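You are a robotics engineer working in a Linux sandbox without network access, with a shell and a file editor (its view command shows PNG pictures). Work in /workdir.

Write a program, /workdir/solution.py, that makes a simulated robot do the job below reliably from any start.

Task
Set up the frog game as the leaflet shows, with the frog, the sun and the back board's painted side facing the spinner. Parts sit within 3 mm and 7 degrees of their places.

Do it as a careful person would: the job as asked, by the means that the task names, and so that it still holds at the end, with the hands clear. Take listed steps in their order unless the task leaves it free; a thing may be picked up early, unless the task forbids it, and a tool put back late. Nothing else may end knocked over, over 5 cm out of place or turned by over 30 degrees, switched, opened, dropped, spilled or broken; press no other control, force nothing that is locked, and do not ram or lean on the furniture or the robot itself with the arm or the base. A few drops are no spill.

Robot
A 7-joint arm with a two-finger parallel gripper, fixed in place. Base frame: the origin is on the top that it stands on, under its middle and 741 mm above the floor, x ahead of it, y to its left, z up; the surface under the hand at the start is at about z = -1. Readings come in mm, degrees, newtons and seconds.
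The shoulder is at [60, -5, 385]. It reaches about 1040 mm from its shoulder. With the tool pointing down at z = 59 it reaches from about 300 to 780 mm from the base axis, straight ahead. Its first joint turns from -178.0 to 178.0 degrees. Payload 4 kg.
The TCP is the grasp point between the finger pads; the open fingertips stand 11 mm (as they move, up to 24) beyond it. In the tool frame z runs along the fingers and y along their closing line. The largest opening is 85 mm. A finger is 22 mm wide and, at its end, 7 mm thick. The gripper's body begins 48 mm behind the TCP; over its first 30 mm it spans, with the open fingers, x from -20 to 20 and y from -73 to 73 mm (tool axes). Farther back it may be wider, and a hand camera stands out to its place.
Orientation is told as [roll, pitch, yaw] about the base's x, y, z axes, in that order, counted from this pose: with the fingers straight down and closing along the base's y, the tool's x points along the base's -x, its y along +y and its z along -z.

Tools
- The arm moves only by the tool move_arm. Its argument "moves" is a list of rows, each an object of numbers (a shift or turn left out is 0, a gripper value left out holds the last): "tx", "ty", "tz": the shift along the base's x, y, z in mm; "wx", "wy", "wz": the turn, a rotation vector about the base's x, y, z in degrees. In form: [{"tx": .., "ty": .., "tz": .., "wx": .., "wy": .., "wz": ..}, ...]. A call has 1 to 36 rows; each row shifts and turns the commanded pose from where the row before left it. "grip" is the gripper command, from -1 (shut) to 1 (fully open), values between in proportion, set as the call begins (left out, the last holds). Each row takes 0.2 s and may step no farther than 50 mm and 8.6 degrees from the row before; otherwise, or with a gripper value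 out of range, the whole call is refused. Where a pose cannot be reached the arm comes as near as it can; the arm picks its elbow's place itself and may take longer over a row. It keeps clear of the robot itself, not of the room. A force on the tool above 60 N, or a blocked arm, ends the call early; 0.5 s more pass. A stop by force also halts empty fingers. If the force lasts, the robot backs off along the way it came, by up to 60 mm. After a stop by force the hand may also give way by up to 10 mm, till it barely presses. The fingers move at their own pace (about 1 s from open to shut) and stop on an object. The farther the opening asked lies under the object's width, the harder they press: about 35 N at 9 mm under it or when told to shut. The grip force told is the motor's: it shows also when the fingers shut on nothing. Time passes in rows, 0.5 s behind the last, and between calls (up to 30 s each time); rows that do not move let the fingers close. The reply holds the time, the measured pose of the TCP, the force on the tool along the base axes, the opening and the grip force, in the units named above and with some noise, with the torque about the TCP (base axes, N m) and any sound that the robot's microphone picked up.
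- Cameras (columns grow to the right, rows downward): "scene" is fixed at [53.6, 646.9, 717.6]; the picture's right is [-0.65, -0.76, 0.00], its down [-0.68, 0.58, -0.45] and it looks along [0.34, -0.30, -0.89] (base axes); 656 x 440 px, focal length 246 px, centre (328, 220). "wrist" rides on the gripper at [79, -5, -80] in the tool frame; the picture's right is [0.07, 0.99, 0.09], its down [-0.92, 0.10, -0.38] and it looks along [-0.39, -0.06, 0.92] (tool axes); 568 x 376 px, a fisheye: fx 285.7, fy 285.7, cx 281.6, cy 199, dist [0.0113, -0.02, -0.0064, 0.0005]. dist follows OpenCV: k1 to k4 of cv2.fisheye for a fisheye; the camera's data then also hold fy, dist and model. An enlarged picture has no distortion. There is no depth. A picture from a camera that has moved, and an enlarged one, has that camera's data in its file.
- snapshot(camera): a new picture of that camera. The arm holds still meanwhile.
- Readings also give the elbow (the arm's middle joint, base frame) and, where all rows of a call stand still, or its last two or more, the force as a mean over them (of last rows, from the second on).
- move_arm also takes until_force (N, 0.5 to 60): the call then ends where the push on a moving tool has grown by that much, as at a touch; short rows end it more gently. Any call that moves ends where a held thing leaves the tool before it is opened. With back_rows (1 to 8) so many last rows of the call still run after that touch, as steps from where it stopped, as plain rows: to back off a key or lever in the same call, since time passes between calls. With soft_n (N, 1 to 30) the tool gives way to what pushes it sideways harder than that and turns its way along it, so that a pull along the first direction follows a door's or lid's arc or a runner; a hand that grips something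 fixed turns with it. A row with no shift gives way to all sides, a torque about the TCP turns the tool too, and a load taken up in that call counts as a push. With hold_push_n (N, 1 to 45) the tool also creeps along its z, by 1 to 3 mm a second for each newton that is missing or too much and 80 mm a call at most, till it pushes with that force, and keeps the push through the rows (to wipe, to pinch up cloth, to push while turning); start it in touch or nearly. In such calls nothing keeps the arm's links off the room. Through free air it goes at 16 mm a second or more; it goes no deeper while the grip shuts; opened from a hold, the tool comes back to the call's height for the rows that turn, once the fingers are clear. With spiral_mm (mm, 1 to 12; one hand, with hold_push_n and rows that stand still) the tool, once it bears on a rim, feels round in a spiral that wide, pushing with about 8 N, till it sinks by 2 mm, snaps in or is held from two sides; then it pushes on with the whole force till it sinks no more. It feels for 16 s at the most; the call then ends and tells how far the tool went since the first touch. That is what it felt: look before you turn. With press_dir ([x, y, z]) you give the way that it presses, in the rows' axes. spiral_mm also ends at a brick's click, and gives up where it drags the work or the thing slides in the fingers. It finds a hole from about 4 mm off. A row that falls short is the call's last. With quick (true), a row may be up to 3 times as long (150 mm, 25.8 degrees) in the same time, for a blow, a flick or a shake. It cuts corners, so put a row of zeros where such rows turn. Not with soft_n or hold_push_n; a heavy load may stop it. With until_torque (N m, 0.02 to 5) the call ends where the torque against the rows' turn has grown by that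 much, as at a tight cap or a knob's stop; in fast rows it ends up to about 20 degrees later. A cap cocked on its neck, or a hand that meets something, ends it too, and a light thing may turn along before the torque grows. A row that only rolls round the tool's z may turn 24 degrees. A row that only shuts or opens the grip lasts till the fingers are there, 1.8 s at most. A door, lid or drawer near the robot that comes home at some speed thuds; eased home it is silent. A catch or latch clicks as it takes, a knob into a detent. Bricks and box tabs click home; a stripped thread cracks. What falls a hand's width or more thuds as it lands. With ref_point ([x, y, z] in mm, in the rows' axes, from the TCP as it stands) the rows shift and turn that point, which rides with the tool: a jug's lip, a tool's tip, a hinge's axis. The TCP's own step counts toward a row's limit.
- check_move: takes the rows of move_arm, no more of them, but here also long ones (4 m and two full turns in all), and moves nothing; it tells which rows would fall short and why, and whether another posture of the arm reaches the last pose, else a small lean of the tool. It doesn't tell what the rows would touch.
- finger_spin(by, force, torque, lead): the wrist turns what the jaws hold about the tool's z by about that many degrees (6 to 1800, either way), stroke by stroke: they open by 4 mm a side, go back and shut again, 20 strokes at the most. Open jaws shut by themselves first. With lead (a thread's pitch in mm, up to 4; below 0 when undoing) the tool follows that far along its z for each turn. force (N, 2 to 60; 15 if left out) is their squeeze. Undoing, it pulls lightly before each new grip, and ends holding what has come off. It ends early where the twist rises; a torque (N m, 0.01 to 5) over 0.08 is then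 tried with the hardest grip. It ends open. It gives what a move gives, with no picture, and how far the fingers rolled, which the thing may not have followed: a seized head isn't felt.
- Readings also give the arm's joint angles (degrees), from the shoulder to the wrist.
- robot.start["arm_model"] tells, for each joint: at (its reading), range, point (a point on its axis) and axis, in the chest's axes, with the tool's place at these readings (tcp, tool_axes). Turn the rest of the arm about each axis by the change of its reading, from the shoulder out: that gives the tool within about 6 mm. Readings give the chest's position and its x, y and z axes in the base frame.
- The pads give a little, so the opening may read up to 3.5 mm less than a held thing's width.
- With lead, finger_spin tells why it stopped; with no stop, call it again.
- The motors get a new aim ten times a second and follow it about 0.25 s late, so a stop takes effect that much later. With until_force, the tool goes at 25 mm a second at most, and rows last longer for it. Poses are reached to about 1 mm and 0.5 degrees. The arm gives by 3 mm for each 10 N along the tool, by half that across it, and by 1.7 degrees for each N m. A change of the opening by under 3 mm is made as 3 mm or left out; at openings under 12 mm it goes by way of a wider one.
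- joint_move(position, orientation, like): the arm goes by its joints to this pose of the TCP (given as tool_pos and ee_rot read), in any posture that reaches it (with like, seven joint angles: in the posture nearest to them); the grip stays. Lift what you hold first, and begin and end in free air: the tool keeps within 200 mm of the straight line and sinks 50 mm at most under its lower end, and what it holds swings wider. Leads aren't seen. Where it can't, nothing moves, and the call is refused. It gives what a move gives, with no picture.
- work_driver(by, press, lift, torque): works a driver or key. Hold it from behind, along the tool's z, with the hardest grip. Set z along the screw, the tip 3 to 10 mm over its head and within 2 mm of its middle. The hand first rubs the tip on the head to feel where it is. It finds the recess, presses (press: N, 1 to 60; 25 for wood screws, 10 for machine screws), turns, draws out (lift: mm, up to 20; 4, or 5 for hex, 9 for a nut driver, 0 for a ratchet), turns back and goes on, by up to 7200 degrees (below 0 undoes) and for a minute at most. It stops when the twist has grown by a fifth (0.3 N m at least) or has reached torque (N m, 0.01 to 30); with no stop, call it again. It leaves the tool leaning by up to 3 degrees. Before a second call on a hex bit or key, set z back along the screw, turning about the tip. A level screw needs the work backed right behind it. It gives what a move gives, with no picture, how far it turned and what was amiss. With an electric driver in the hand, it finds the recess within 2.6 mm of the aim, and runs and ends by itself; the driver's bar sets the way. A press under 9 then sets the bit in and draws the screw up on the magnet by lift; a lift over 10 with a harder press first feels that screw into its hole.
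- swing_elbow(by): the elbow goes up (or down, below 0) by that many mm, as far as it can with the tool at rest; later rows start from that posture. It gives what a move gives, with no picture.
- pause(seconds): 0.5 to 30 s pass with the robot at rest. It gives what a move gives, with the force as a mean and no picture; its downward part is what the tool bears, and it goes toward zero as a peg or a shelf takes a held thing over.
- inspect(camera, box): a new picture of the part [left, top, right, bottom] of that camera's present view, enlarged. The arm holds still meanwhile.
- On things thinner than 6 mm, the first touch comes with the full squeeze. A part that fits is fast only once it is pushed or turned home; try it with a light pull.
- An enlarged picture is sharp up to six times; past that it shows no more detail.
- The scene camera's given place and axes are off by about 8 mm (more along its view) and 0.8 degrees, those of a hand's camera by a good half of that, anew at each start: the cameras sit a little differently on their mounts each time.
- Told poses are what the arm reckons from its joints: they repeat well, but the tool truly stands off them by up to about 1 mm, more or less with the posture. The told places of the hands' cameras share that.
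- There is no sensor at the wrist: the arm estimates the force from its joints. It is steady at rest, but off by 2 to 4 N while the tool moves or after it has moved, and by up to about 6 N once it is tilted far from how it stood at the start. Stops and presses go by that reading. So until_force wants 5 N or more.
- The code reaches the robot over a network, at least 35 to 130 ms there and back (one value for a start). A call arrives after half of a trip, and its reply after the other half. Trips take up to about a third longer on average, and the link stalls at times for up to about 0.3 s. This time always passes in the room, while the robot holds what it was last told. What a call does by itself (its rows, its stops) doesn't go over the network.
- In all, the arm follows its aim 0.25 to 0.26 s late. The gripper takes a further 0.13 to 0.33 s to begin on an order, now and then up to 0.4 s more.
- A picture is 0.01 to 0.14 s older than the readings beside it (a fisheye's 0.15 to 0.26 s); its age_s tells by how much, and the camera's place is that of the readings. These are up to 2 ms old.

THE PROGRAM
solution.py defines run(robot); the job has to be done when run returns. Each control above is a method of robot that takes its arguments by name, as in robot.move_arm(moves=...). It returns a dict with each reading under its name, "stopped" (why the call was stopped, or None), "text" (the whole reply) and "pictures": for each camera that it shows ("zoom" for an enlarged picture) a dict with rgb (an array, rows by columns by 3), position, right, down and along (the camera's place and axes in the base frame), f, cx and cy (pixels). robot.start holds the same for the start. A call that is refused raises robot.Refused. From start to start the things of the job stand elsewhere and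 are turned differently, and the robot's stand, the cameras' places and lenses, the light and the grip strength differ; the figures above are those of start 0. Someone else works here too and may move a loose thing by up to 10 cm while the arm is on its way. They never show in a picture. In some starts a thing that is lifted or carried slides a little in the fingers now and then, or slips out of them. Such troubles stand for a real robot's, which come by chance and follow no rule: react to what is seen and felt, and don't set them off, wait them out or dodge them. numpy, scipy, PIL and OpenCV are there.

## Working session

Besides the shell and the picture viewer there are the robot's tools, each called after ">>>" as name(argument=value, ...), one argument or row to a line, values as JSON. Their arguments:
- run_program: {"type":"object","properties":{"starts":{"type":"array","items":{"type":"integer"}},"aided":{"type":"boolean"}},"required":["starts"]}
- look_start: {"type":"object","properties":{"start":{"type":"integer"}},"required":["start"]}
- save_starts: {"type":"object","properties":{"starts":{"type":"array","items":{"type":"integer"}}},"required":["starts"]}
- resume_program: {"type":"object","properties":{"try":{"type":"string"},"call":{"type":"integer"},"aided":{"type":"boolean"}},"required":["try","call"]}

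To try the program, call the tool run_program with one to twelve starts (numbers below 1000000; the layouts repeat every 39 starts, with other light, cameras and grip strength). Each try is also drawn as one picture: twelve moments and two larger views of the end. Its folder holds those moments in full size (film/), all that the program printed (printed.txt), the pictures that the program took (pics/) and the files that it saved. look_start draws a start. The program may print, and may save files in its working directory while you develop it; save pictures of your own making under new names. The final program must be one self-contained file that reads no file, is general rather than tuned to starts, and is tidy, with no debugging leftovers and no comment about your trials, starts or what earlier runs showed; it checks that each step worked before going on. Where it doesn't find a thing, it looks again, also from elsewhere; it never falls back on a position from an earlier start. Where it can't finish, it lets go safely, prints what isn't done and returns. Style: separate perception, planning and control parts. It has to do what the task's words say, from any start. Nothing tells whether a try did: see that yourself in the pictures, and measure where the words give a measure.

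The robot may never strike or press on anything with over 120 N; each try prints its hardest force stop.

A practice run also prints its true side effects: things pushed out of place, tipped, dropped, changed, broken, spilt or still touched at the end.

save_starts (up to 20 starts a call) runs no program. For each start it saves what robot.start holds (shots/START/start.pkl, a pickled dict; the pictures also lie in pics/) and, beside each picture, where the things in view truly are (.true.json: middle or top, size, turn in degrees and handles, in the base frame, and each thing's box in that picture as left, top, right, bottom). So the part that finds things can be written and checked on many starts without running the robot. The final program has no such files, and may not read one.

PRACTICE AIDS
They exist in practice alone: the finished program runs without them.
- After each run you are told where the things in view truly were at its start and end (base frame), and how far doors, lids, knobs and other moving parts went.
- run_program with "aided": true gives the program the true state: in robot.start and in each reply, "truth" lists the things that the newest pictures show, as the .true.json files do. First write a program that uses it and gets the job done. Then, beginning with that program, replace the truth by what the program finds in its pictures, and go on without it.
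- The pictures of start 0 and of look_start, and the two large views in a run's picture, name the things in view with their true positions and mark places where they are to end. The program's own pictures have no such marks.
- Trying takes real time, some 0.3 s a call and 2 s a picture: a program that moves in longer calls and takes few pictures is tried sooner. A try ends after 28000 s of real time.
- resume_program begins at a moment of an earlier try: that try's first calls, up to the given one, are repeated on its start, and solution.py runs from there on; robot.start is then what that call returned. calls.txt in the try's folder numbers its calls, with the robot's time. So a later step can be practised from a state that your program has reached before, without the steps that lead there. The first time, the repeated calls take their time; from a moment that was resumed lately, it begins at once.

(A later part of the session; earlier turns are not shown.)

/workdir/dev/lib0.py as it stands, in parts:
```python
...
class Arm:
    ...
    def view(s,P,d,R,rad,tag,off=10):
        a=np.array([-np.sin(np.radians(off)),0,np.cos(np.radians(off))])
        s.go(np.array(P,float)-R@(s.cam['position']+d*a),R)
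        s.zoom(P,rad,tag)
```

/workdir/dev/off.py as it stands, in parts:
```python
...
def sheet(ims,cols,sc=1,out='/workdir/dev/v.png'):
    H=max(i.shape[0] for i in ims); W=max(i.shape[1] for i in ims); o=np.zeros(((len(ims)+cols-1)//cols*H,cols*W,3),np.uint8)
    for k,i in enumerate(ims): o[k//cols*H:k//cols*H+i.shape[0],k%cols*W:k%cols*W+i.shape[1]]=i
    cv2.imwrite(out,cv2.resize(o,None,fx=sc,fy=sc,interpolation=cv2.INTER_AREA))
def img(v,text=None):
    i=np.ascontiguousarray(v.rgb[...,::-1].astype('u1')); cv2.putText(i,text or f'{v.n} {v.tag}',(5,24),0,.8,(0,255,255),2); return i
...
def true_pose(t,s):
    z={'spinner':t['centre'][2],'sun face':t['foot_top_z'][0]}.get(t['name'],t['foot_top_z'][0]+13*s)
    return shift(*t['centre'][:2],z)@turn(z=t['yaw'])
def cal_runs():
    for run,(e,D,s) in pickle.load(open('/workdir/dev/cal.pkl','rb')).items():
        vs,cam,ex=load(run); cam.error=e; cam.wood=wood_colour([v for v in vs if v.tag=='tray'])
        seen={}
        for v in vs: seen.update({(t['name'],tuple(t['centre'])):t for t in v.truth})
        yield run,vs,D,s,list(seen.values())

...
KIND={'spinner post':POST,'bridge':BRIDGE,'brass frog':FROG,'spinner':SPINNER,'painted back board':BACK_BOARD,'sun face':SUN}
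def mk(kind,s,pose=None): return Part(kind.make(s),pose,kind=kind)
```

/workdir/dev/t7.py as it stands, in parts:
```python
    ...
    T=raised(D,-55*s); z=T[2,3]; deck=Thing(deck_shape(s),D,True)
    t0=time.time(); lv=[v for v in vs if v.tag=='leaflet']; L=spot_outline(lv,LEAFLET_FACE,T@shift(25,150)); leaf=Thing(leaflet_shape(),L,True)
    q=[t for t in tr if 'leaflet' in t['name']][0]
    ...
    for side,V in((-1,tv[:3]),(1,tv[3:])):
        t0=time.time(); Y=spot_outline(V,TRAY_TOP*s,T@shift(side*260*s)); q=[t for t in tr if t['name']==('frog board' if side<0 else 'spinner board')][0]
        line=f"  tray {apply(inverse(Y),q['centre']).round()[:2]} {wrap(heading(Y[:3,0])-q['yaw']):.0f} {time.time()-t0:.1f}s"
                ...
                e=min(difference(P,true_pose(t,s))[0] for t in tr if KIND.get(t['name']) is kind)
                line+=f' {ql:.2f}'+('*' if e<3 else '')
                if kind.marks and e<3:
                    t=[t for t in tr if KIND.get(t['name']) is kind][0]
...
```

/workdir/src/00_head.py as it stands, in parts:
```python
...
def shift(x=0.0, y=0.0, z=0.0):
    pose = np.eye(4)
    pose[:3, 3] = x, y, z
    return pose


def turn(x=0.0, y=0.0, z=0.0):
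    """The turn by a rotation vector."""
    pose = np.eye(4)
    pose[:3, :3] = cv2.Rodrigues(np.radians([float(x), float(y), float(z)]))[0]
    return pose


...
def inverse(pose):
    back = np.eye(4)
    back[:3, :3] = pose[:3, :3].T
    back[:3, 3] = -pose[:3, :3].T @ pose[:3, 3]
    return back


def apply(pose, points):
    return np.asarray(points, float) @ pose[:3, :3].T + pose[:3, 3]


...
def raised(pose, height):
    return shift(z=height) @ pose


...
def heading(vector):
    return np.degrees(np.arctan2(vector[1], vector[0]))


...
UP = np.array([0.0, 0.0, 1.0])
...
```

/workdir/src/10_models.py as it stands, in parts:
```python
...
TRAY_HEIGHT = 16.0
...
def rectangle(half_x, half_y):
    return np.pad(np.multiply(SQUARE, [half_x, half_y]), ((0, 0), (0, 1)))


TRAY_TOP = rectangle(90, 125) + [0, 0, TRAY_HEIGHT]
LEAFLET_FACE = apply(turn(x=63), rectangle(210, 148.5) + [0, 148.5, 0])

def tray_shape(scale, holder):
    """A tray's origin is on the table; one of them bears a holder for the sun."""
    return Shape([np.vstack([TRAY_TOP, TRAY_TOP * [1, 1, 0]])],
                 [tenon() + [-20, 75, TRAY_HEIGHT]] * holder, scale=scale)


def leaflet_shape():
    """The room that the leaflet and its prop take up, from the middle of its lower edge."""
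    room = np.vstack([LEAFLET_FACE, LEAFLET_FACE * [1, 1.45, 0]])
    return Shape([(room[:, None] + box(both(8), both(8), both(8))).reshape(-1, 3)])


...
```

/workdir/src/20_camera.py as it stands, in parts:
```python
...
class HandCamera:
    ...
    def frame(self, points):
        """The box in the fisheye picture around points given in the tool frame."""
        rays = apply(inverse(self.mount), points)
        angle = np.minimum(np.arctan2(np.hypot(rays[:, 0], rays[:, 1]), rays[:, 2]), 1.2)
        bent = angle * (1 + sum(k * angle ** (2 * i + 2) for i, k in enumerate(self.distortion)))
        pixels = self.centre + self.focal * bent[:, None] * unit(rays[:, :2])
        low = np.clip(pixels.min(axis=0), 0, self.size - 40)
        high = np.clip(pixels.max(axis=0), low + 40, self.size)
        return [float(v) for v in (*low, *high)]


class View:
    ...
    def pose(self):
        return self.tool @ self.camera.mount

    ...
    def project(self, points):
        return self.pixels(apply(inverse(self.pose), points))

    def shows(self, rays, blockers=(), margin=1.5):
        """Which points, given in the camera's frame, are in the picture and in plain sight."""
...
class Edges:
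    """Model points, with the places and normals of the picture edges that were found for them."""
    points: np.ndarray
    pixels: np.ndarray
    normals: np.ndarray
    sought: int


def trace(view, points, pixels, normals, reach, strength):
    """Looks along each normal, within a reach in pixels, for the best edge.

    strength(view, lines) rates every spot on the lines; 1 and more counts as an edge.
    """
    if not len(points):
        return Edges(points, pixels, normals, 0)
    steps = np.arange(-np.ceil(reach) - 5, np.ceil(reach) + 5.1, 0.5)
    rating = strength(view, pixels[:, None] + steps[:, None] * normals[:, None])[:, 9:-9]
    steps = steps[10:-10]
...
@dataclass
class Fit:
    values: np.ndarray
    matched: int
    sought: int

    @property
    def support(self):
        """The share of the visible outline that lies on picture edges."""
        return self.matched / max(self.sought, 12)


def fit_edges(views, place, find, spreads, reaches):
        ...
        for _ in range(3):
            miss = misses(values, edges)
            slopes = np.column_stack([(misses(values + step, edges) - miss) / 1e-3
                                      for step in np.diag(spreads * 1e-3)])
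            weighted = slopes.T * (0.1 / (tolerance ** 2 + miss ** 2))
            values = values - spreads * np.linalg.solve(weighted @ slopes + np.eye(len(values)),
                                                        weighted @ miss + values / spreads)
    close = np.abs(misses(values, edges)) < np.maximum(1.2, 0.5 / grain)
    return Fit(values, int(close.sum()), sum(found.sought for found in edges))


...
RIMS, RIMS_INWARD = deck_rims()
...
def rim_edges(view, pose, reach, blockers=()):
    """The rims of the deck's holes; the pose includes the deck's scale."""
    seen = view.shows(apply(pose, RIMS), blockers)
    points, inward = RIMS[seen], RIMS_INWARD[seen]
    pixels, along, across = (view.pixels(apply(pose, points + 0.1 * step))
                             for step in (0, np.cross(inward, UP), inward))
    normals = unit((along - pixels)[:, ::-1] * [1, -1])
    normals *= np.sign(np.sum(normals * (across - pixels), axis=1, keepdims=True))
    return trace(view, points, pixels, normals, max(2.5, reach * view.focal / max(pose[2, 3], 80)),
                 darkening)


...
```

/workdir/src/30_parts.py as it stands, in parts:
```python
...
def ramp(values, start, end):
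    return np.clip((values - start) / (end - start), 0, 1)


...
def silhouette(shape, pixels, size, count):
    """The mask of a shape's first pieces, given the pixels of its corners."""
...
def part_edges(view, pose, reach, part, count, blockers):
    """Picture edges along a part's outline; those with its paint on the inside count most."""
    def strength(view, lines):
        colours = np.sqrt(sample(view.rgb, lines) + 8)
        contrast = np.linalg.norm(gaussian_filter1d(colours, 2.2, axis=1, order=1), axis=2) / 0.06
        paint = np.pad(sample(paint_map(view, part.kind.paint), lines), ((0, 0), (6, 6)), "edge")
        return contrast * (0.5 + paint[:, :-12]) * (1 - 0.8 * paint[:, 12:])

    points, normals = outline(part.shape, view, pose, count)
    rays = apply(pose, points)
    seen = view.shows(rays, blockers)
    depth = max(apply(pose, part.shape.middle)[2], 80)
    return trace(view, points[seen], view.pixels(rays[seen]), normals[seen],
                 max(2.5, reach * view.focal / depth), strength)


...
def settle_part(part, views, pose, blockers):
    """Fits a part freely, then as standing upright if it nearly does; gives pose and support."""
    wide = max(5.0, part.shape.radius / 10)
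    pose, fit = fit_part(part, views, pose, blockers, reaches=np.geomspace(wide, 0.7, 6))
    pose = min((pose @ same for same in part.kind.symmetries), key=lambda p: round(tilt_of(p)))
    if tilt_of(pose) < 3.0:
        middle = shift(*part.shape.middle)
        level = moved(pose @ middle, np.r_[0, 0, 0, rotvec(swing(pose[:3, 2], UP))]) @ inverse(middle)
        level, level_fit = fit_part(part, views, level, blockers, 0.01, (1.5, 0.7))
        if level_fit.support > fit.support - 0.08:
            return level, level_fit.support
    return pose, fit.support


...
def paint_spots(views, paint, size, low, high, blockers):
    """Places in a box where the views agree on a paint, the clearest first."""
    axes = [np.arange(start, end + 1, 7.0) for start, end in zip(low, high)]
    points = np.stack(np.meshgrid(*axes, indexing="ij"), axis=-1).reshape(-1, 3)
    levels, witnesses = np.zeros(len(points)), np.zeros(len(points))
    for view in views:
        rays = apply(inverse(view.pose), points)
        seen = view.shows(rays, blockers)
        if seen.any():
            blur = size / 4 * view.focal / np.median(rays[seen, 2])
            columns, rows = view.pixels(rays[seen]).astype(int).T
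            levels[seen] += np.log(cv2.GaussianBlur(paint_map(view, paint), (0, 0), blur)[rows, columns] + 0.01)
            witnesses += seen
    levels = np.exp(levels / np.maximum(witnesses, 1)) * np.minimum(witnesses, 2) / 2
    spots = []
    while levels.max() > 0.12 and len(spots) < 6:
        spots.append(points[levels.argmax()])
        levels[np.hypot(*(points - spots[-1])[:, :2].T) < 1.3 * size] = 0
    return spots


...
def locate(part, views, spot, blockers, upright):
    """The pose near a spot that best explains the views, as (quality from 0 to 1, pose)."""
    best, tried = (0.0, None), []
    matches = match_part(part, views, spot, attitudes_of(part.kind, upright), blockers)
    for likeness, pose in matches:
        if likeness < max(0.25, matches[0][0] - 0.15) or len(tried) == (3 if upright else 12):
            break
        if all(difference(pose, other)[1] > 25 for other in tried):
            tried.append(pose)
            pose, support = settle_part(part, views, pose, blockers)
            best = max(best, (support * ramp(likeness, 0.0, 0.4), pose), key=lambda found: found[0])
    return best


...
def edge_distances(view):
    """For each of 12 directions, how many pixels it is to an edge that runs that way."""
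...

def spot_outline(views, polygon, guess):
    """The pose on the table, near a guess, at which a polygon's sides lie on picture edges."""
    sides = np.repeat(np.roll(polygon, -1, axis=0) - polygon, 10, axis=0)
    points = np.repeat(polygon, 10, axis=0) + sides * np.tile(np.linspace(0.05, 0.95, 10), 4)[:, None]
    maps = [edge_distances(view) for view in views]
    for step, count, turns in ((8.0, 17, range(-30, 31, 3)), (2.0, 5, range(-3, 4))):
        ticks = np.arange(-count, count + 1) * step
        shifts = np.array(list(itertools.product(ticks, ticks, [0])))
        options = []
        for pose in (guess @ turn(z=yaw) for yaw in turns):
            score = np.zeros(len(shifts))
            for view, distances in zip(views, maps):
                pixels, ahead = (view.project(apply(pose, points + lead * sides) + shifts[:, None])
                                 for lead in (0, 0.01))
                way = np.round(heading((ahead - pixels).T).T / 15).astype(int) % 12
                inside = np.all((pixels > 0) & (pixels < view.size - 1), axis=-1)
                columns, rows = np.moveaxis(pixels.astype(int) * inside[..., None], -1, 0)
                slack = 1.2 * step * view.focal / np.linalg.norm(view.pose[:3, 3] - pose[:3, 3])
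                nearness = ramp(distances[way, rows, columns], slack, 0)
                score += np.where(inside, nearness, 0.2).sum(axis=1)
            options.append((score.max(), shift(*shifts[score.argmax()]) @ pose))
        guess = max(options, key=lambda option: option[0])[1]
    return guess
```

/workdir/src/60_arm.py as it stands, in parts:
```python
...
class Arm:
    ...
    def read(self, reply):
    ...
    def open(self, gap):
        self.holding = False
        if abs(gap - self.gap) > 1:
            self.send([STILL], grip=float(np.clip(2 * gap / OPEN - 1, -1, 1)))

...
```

View /workdir/dev/v.png

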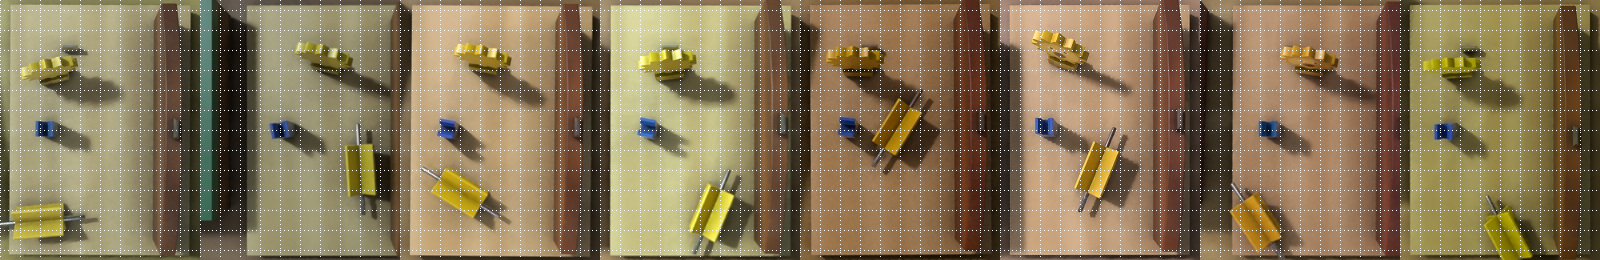

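```bash
cd /workdir/dev && cat > t8.py <<'E'
from off import *
from scipy.optimize import minimize
ims=[]
for run,vs,D,s,tr in list(cal_runs())[:6]:
    T=raised(D,-55*s); q=[t for t in tr if 'leaflet' in t['name']][0]
    V=[v for v in vs if v.tag in('leaflet','over')]+[v for v in vs if v.tag=='deck']
    M=[edge_distances(v) for v in V]
    def poly(p): return apply(shift(*q['centre'][:2],T[2,3])@turn(z=q['yaw'])@shift(p[0],p[1],p[5])@turn(z=p[2]/4)@turn(x=p[3]/4),rectangle(210,p[4]/2)+[0,p[4]/2,0])
    def cost(p,sl):
        P=poly(p); sides=np.repeat(np.roll(P,-1,0)-P,30,0); pts=np.repeat(P,30,0)+sides*np.tile(np.linspace(.03,.97,30),4)[:,None]; c=0
        for v,m in zip(V,M):
            px=v.project(pts); w=np.round(heading((v.project(pts+.01*sides)-px).T)/15).astype(int)%12; ins=np.all((px>0)&(px<567),1); u=px[ins].round().astype(int)
            c-=ramp(m[w[ins],u[:,1],u[:,0]],sl,0).sum()
        return c
    best=None
    for tilt in (60,65,70):
        p=np.array([0,-96,0,tilt*4,265/np.sin(np.radians(tilt)),0])
        for sl in (25,12,5,3): r=minimize(cost,p,args=(sl,),method='Nelder-Mead',options=dict(initial_simplex=np.vstack([p,p+np.eye(6)*sl/2]),maxfev=400)); p=r.x
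        if best is None or r.fun<best[0]: best=(r.fun,p)
    p=best[1]; print(round(best[0]),p/[1,1,4,4,1,1]); v=V[1]
    i=img(v); cv2.polylines(i,[v.project(poly(p)).round().astype('i4')],True,(0,0,255),1); ims.append(i)
sheet(ims[:4],4,.6)
E
python3 t8.py
```

```text
-274 [  3.29 -89.34  -0.17  64.73 280.2   -9.81]
-412 [  1.93 -96.27   0.35  60.34 301.27   5.39]
-269 [  4.39 -92.7    1.38  62.9  278.35  -4.64]
-307 [ -1.   -95.45  -0.07  61.75 308.73  -4.02]
-312 [  0.81 -95.19  -0.08  62.04 309.21  -4.07]
-313 [  4.77 -95.39  -0.44  59.18 271.94   2.18]
```

```bash
cd /workdir/dev && sed -i 's/rectangle(210,p\[4\]\/2)/rectangle(p[6],p[4]\/2)/; s/np.radians(tilt)),0\])/np.radians(tilt)),0,205])/; s/np.eye(6)/np.eye(7)/; s/\[1,1,4,4,1,1\]/[1,1,4,4,1,1,1]/; s/maxfev=400/maxfev=700/' t8.py && python3 t8.py
```

```text
-284 [  6.91 -95.88   0.25  60.69 305.44  -0.67 207.18]
-382 [  1.45 -97.81   0.34  60.59 306.39   0.36 210.44]
-277 [  7.06 -93.84   1.21  63.23 278.    -3.72 206.45]
-361 [ -1.15 -98.11  -0.3   60.06 306.     0.4  211.13]
-324 [  5.59 -97.8   -0.14  61.5  307.49  -0.4  204.4 ]
-351 [  4.23 -96.87  -0.41  59.69 301.24   5.05 206.78]
```

View /workdir/dev/v.png

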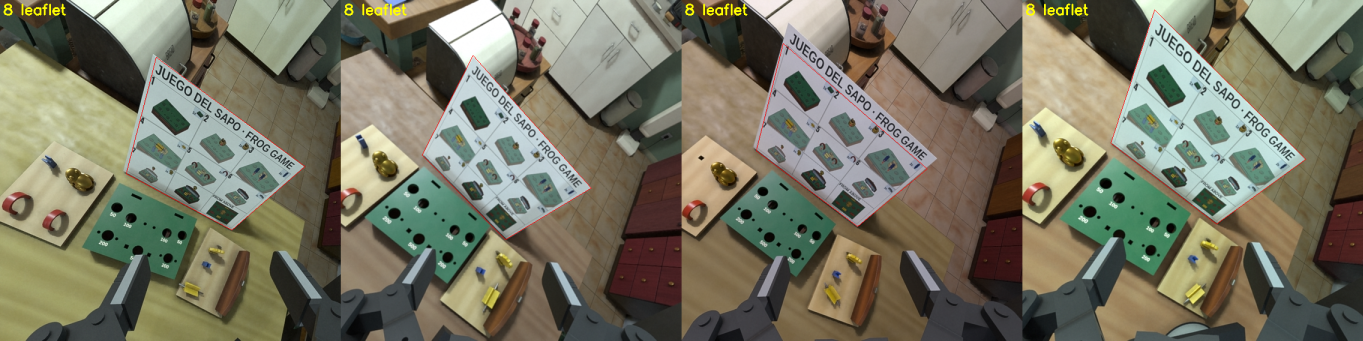

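```bash
cd /workdir && python3 - <<'E'
def sub(p,*pairs):
    s=open(p).read()
    for a,b in pairs:
        assert a in s,(p,a); s=s.replace(a,b)
    open(p,'w').write(s)
sub('src/10_models.py',("apply(turn(x=63), rectangle(210, 148.5) + [0, 148.5, 0])","apply(turn(x=60), rectangle(210, 152.5) + [0, 152.5, 0])"),
 ("[-20, 75, TRAY_HEIGHT]","[-25, 80, TRAY_HEIGHT]"),("[1, 1.45, 0]","[1, 1.3, 0]"))
sub('src/20_camera.py',
('''    sought: int


def trace(view, points, pixels, normals, reach, strength):
    """Looks along each normal, within a reach in pixels, for the best edge.

    strength(view, lines) rates every spot on the lines; 1 and more counts as an edge.
    """
    if not len(points):
        return Edges(points, pixels, normals, 0)''','''    sought: int
    share: float


def trace(view, points, pixels, normals, seen, reach, strength):
    """Looks along the normal of each seen point, within a reach in pixels, for the best edge.

    strength(view, lines) rates every spot on the lines; 1 and more counts as an edge.
    """
    points, pixels, normals = points[seen], pixels[seen], normals[seen]
    if not len(points):
        return Edges(points, pixels, normals, 0, 0.0)'''),
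('''                 len(points))
''','''                 len(points), seen.mean())
'''),
('''class Fit:
    values: np.ndarray
    matched: int
    sought: int
''','''class Fit:
    """A fit's values, its counts of points, and how many whole outlines were in sight."""
    values: np.ndarray
    matched: int
    sought: int
    coverage: float
'''),
('''    return Fit(values, int(close.sum()), sum(found.sought for found in edges))''','''    return Fit(values, int(close.sum()), sum(found.sought for found in edges),
               sum(found.share for found in edges))'''),
('''    seen = view.shows(apply(pose, RIMS), blockers)
    points, inward = RIMS[seen], RIMS_INWARD[seen]
    pixels, along, across = (view.pixels(apply(pose, points + 0.1 * step))
                             for step in (0, np.cross(inward, UP), inward))''','''    pixels, along, across = (view.pixels(apply(pose, RIMS + 0.1 * step))
                             for step in (0, np.cross(RIMS_INWARD, UP), RIMS_INWARD))'''),
('''    return trace(view, points, pixels, normals, max(2.5, reach * view.focal / max(pose[2, 3], 80)),
                 darkening)''','''    return trace(view, RIMS, pixels, normals, view.shows(apply(pose, RIMS), blockers),
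                 max(2.5, reach * view.focal / max(pose[2, 3], 80)), darkening)'''),
("np.minimum(np.arctan2(np.hypot(rays[:, 0], rays[:, 1]), rays[:, 2]), 1.2)","np.minimum(np.arctan2(np.hypot(rays[:, 0], rays[:, 1]), rays[:, 2]), 0.78)"))
sub('src/30_parts.py',
('''    seen = view.shows(rays, blockers)
    depth = max(apply(pose, part.shape.middle)[2], 80)
    return trace(view, points[seen], view.pixels(rays[seen]), normals[seen],''','''    depth = max(apply(pose, part.shape.middle)[2], 80)
    return trace(view, points, view.pixels(rays), normals, view.shows(rays, blockers),'''),
("gives pose and support.","gives pose and fit."),
("            return level, level_fit.support\n    return pose, fit.support","            return level, level_fit\n    return pose, fit"),
('''            pose, support = settle_part(part, views, pose, blockers)
            best = max(best, (support * ramp(likeness, 0.0, 0.4), pose), key=lambda found: found[0])''','''            pose, fit = settle_part(part, views, pose, blockers)
            quality = fit.support * ramp(likeness, 0.0, 0.4) * ramp(fit.coverage, 0.3, 1.2)
            best = max(best, (quality, pose), key=lambda found: found[0])'''),
("(3 if upright else 12)","(4 if upright else 12)"),
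('''def spot_outline(views, polygon, guess):''','''def spot_outline(views, polygon, guess, things):'''),
('''    maps = [edge_distances(view) for view in views]
''','''    maps = [(edge_distances(view), bare_ground(view, things)) for view in views]
'''),
("for view, distances in zip(views, maps):","for view, (distances, bare) in zip(views, maps):"),
("np.where(inside, nearness, 0.2)","np.where(inside & bare[rows, columns], nearness, 0.35)"),
('''def spot_outline(''','''def bare_ground(view, things):
    """Which pixels show none of the things."""
    covered = np.zeros(view.size[::-1], np.uint8)
    for thing in things:
        if apply(inverse(view.pose), thing.corners)[:, 2].min() > 20:
            covered |= silhouette(thing.shape, view.project(thing.corners), view.size, thing.shape.unsunk)
    return cv2.dilate(covered, np.ones((9, 9))) == 0


def spot_outline('''))
sub('dev/t7.py',("T@shift(25,150))","T@shift(25,150),[deck])"),("T@shift(side*260*s))","T@shift(side*260*s),[deck,leaf]+[mk(KIND[t['name']],s,true_pose(t,s)) for t in tr if t['name'] in KIND])"),
("line+=f' {ql:.2f}'+('*' if e<3 else '')","line+=f' {ql:.2f}'+('*' if e<3 else f'({e:.0f})') if e<3 or ql>.5 else ''"),("if kind.marks and e<3:","if 0:"))
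open('dev/ed.py','w').write('''def sub(p,*pairs):
    import glob
    p=glob.glob('/workdir/src/'+p+'*')[0] if p[:2].isdigit() else p
    s=open(p).read()
    for a,b in pairs:
        assert a in s,(p,a); s=s.replace(a,b)
    open(p,'w').write(s)
def cut(p,start,end,new):
    import glob
    p=glob.glob('/workdir/src/'+p+'*')[0] if p[:2].isdigit() else p
    s=open(p).read(); a=s.index(start); b=s.index(end,a+1) if end else len(s)
    open(p,'w').write(s[:a]+new+s[b:])
''')
E
cd dev && python3 t7.py
```

```text
1_start4 leaflet [ -6.  94. 132.] 0 0.2
  tray [-2.  0.] -0 0.6s | frog 0.89* | post 0.86* | spin | brid 0.93* 0.91* | back | sun 4s
  tray [-0.  0.] -0 0.6s | frog | post 0.96* | spin 0.84* | brid | back 0.95* 0.95* 0.80(3) 0.50(28) | sun 0.91* 6s
2_start0 leaflet [ -0.  94. 132.] 0 0.2
  tray [-2.  1.] 0 0.6s | frog 0.90* | post 0.81* | spin | brid 0.90* 0.93* | back | sun 5s
  tray [1. 1.] 0 0.6s | frog | post 0.91* | spin 0.88* | brid | back 0.86* 0.85* 0.55(21) 0.77* | sun 0.58(125) 0.88* 6s
_start11 leaflet [ -2.  98. 132.] 2 0.2
  tray [1. 0.] 1 0.7s | frog 0.90* | post 0.91* | spin | brid 0.91* 0.93* | back | sun 4s
  tray [ 1. -1.] 1 0.7s | frog | post 0.89* | spin 0.85* | brid | back 0.95* 0.96* 0.96* | sun 0.54(130) 0.92* 6s
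_start12 leaflet [ -5.  95. 132.] 0 0.2
  tray [1. 0.] -0 0.7s | frog 0.91* | post 0.92* | spin | brid 0.96* 0.92* | back | sun 4s
  tray [1. 0.] -0 0.7s | frog | post 0.85* | spin 0.85* | brid | back 0.93* 0.93* 0.93* | sun 0.93* 0.55(153) 5s
2_start2 leaflet [ -3.  95. 132.] 0 0.2
  tray [-1.  1.] -0 0.6s | frog 0.87* | post 0.81* | spin | brid 0.94* 0.93* | back | sun 5s
  tray [0. 1.] -0 0.6s | frog | post 0.79* | spin 0.90* | brid | back 0.98* 0.98* 0.57(15) | sun 0.51(80) 0.91* 6s
_start21 leaflet [ -1. 101. 133.] -1 0.2
  tray [0. 1.] 0 0.7s | frog 0.93* | post 0.89* | spin | brid 0.94* 0.92* | back | sun 5s
  tray [-1.  1.] 0 0.5s | frog | post 0.74(12) | spin 0.94* | brid | back 0.94* 0.94* 0.94* 0.60(22) | sun 0.59(132) 0.92* 4s
_start26 leaflet [ -4.  97. 133.] 0 0.2
  tray [2. 0.] 0 0.7s | frog 0.83* | post 0.89* | spin | brid 0.91* 0.92* | back | sun 5s
  tray [1. 1.] 0 0.6s | frog | post 0.92* | spin 0.89* | brid | back 0.96* 0.96* 0.61(14) | sun 0.87* 6s
_start30 leaflet [ -5. 100. 132.] 2 0.2
  tray [-1.  1.] -0 0.6s | frog 0.93* | post 0.91* | spin | brid 0.94* 0.95* | back | sun 5s
  tray [-0.  1.] -0 0.7s | frog | post 0.91* | spin 0.92* | brid | back 0.91* 0.91* 0.91* | sun 0.86* 7s
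```

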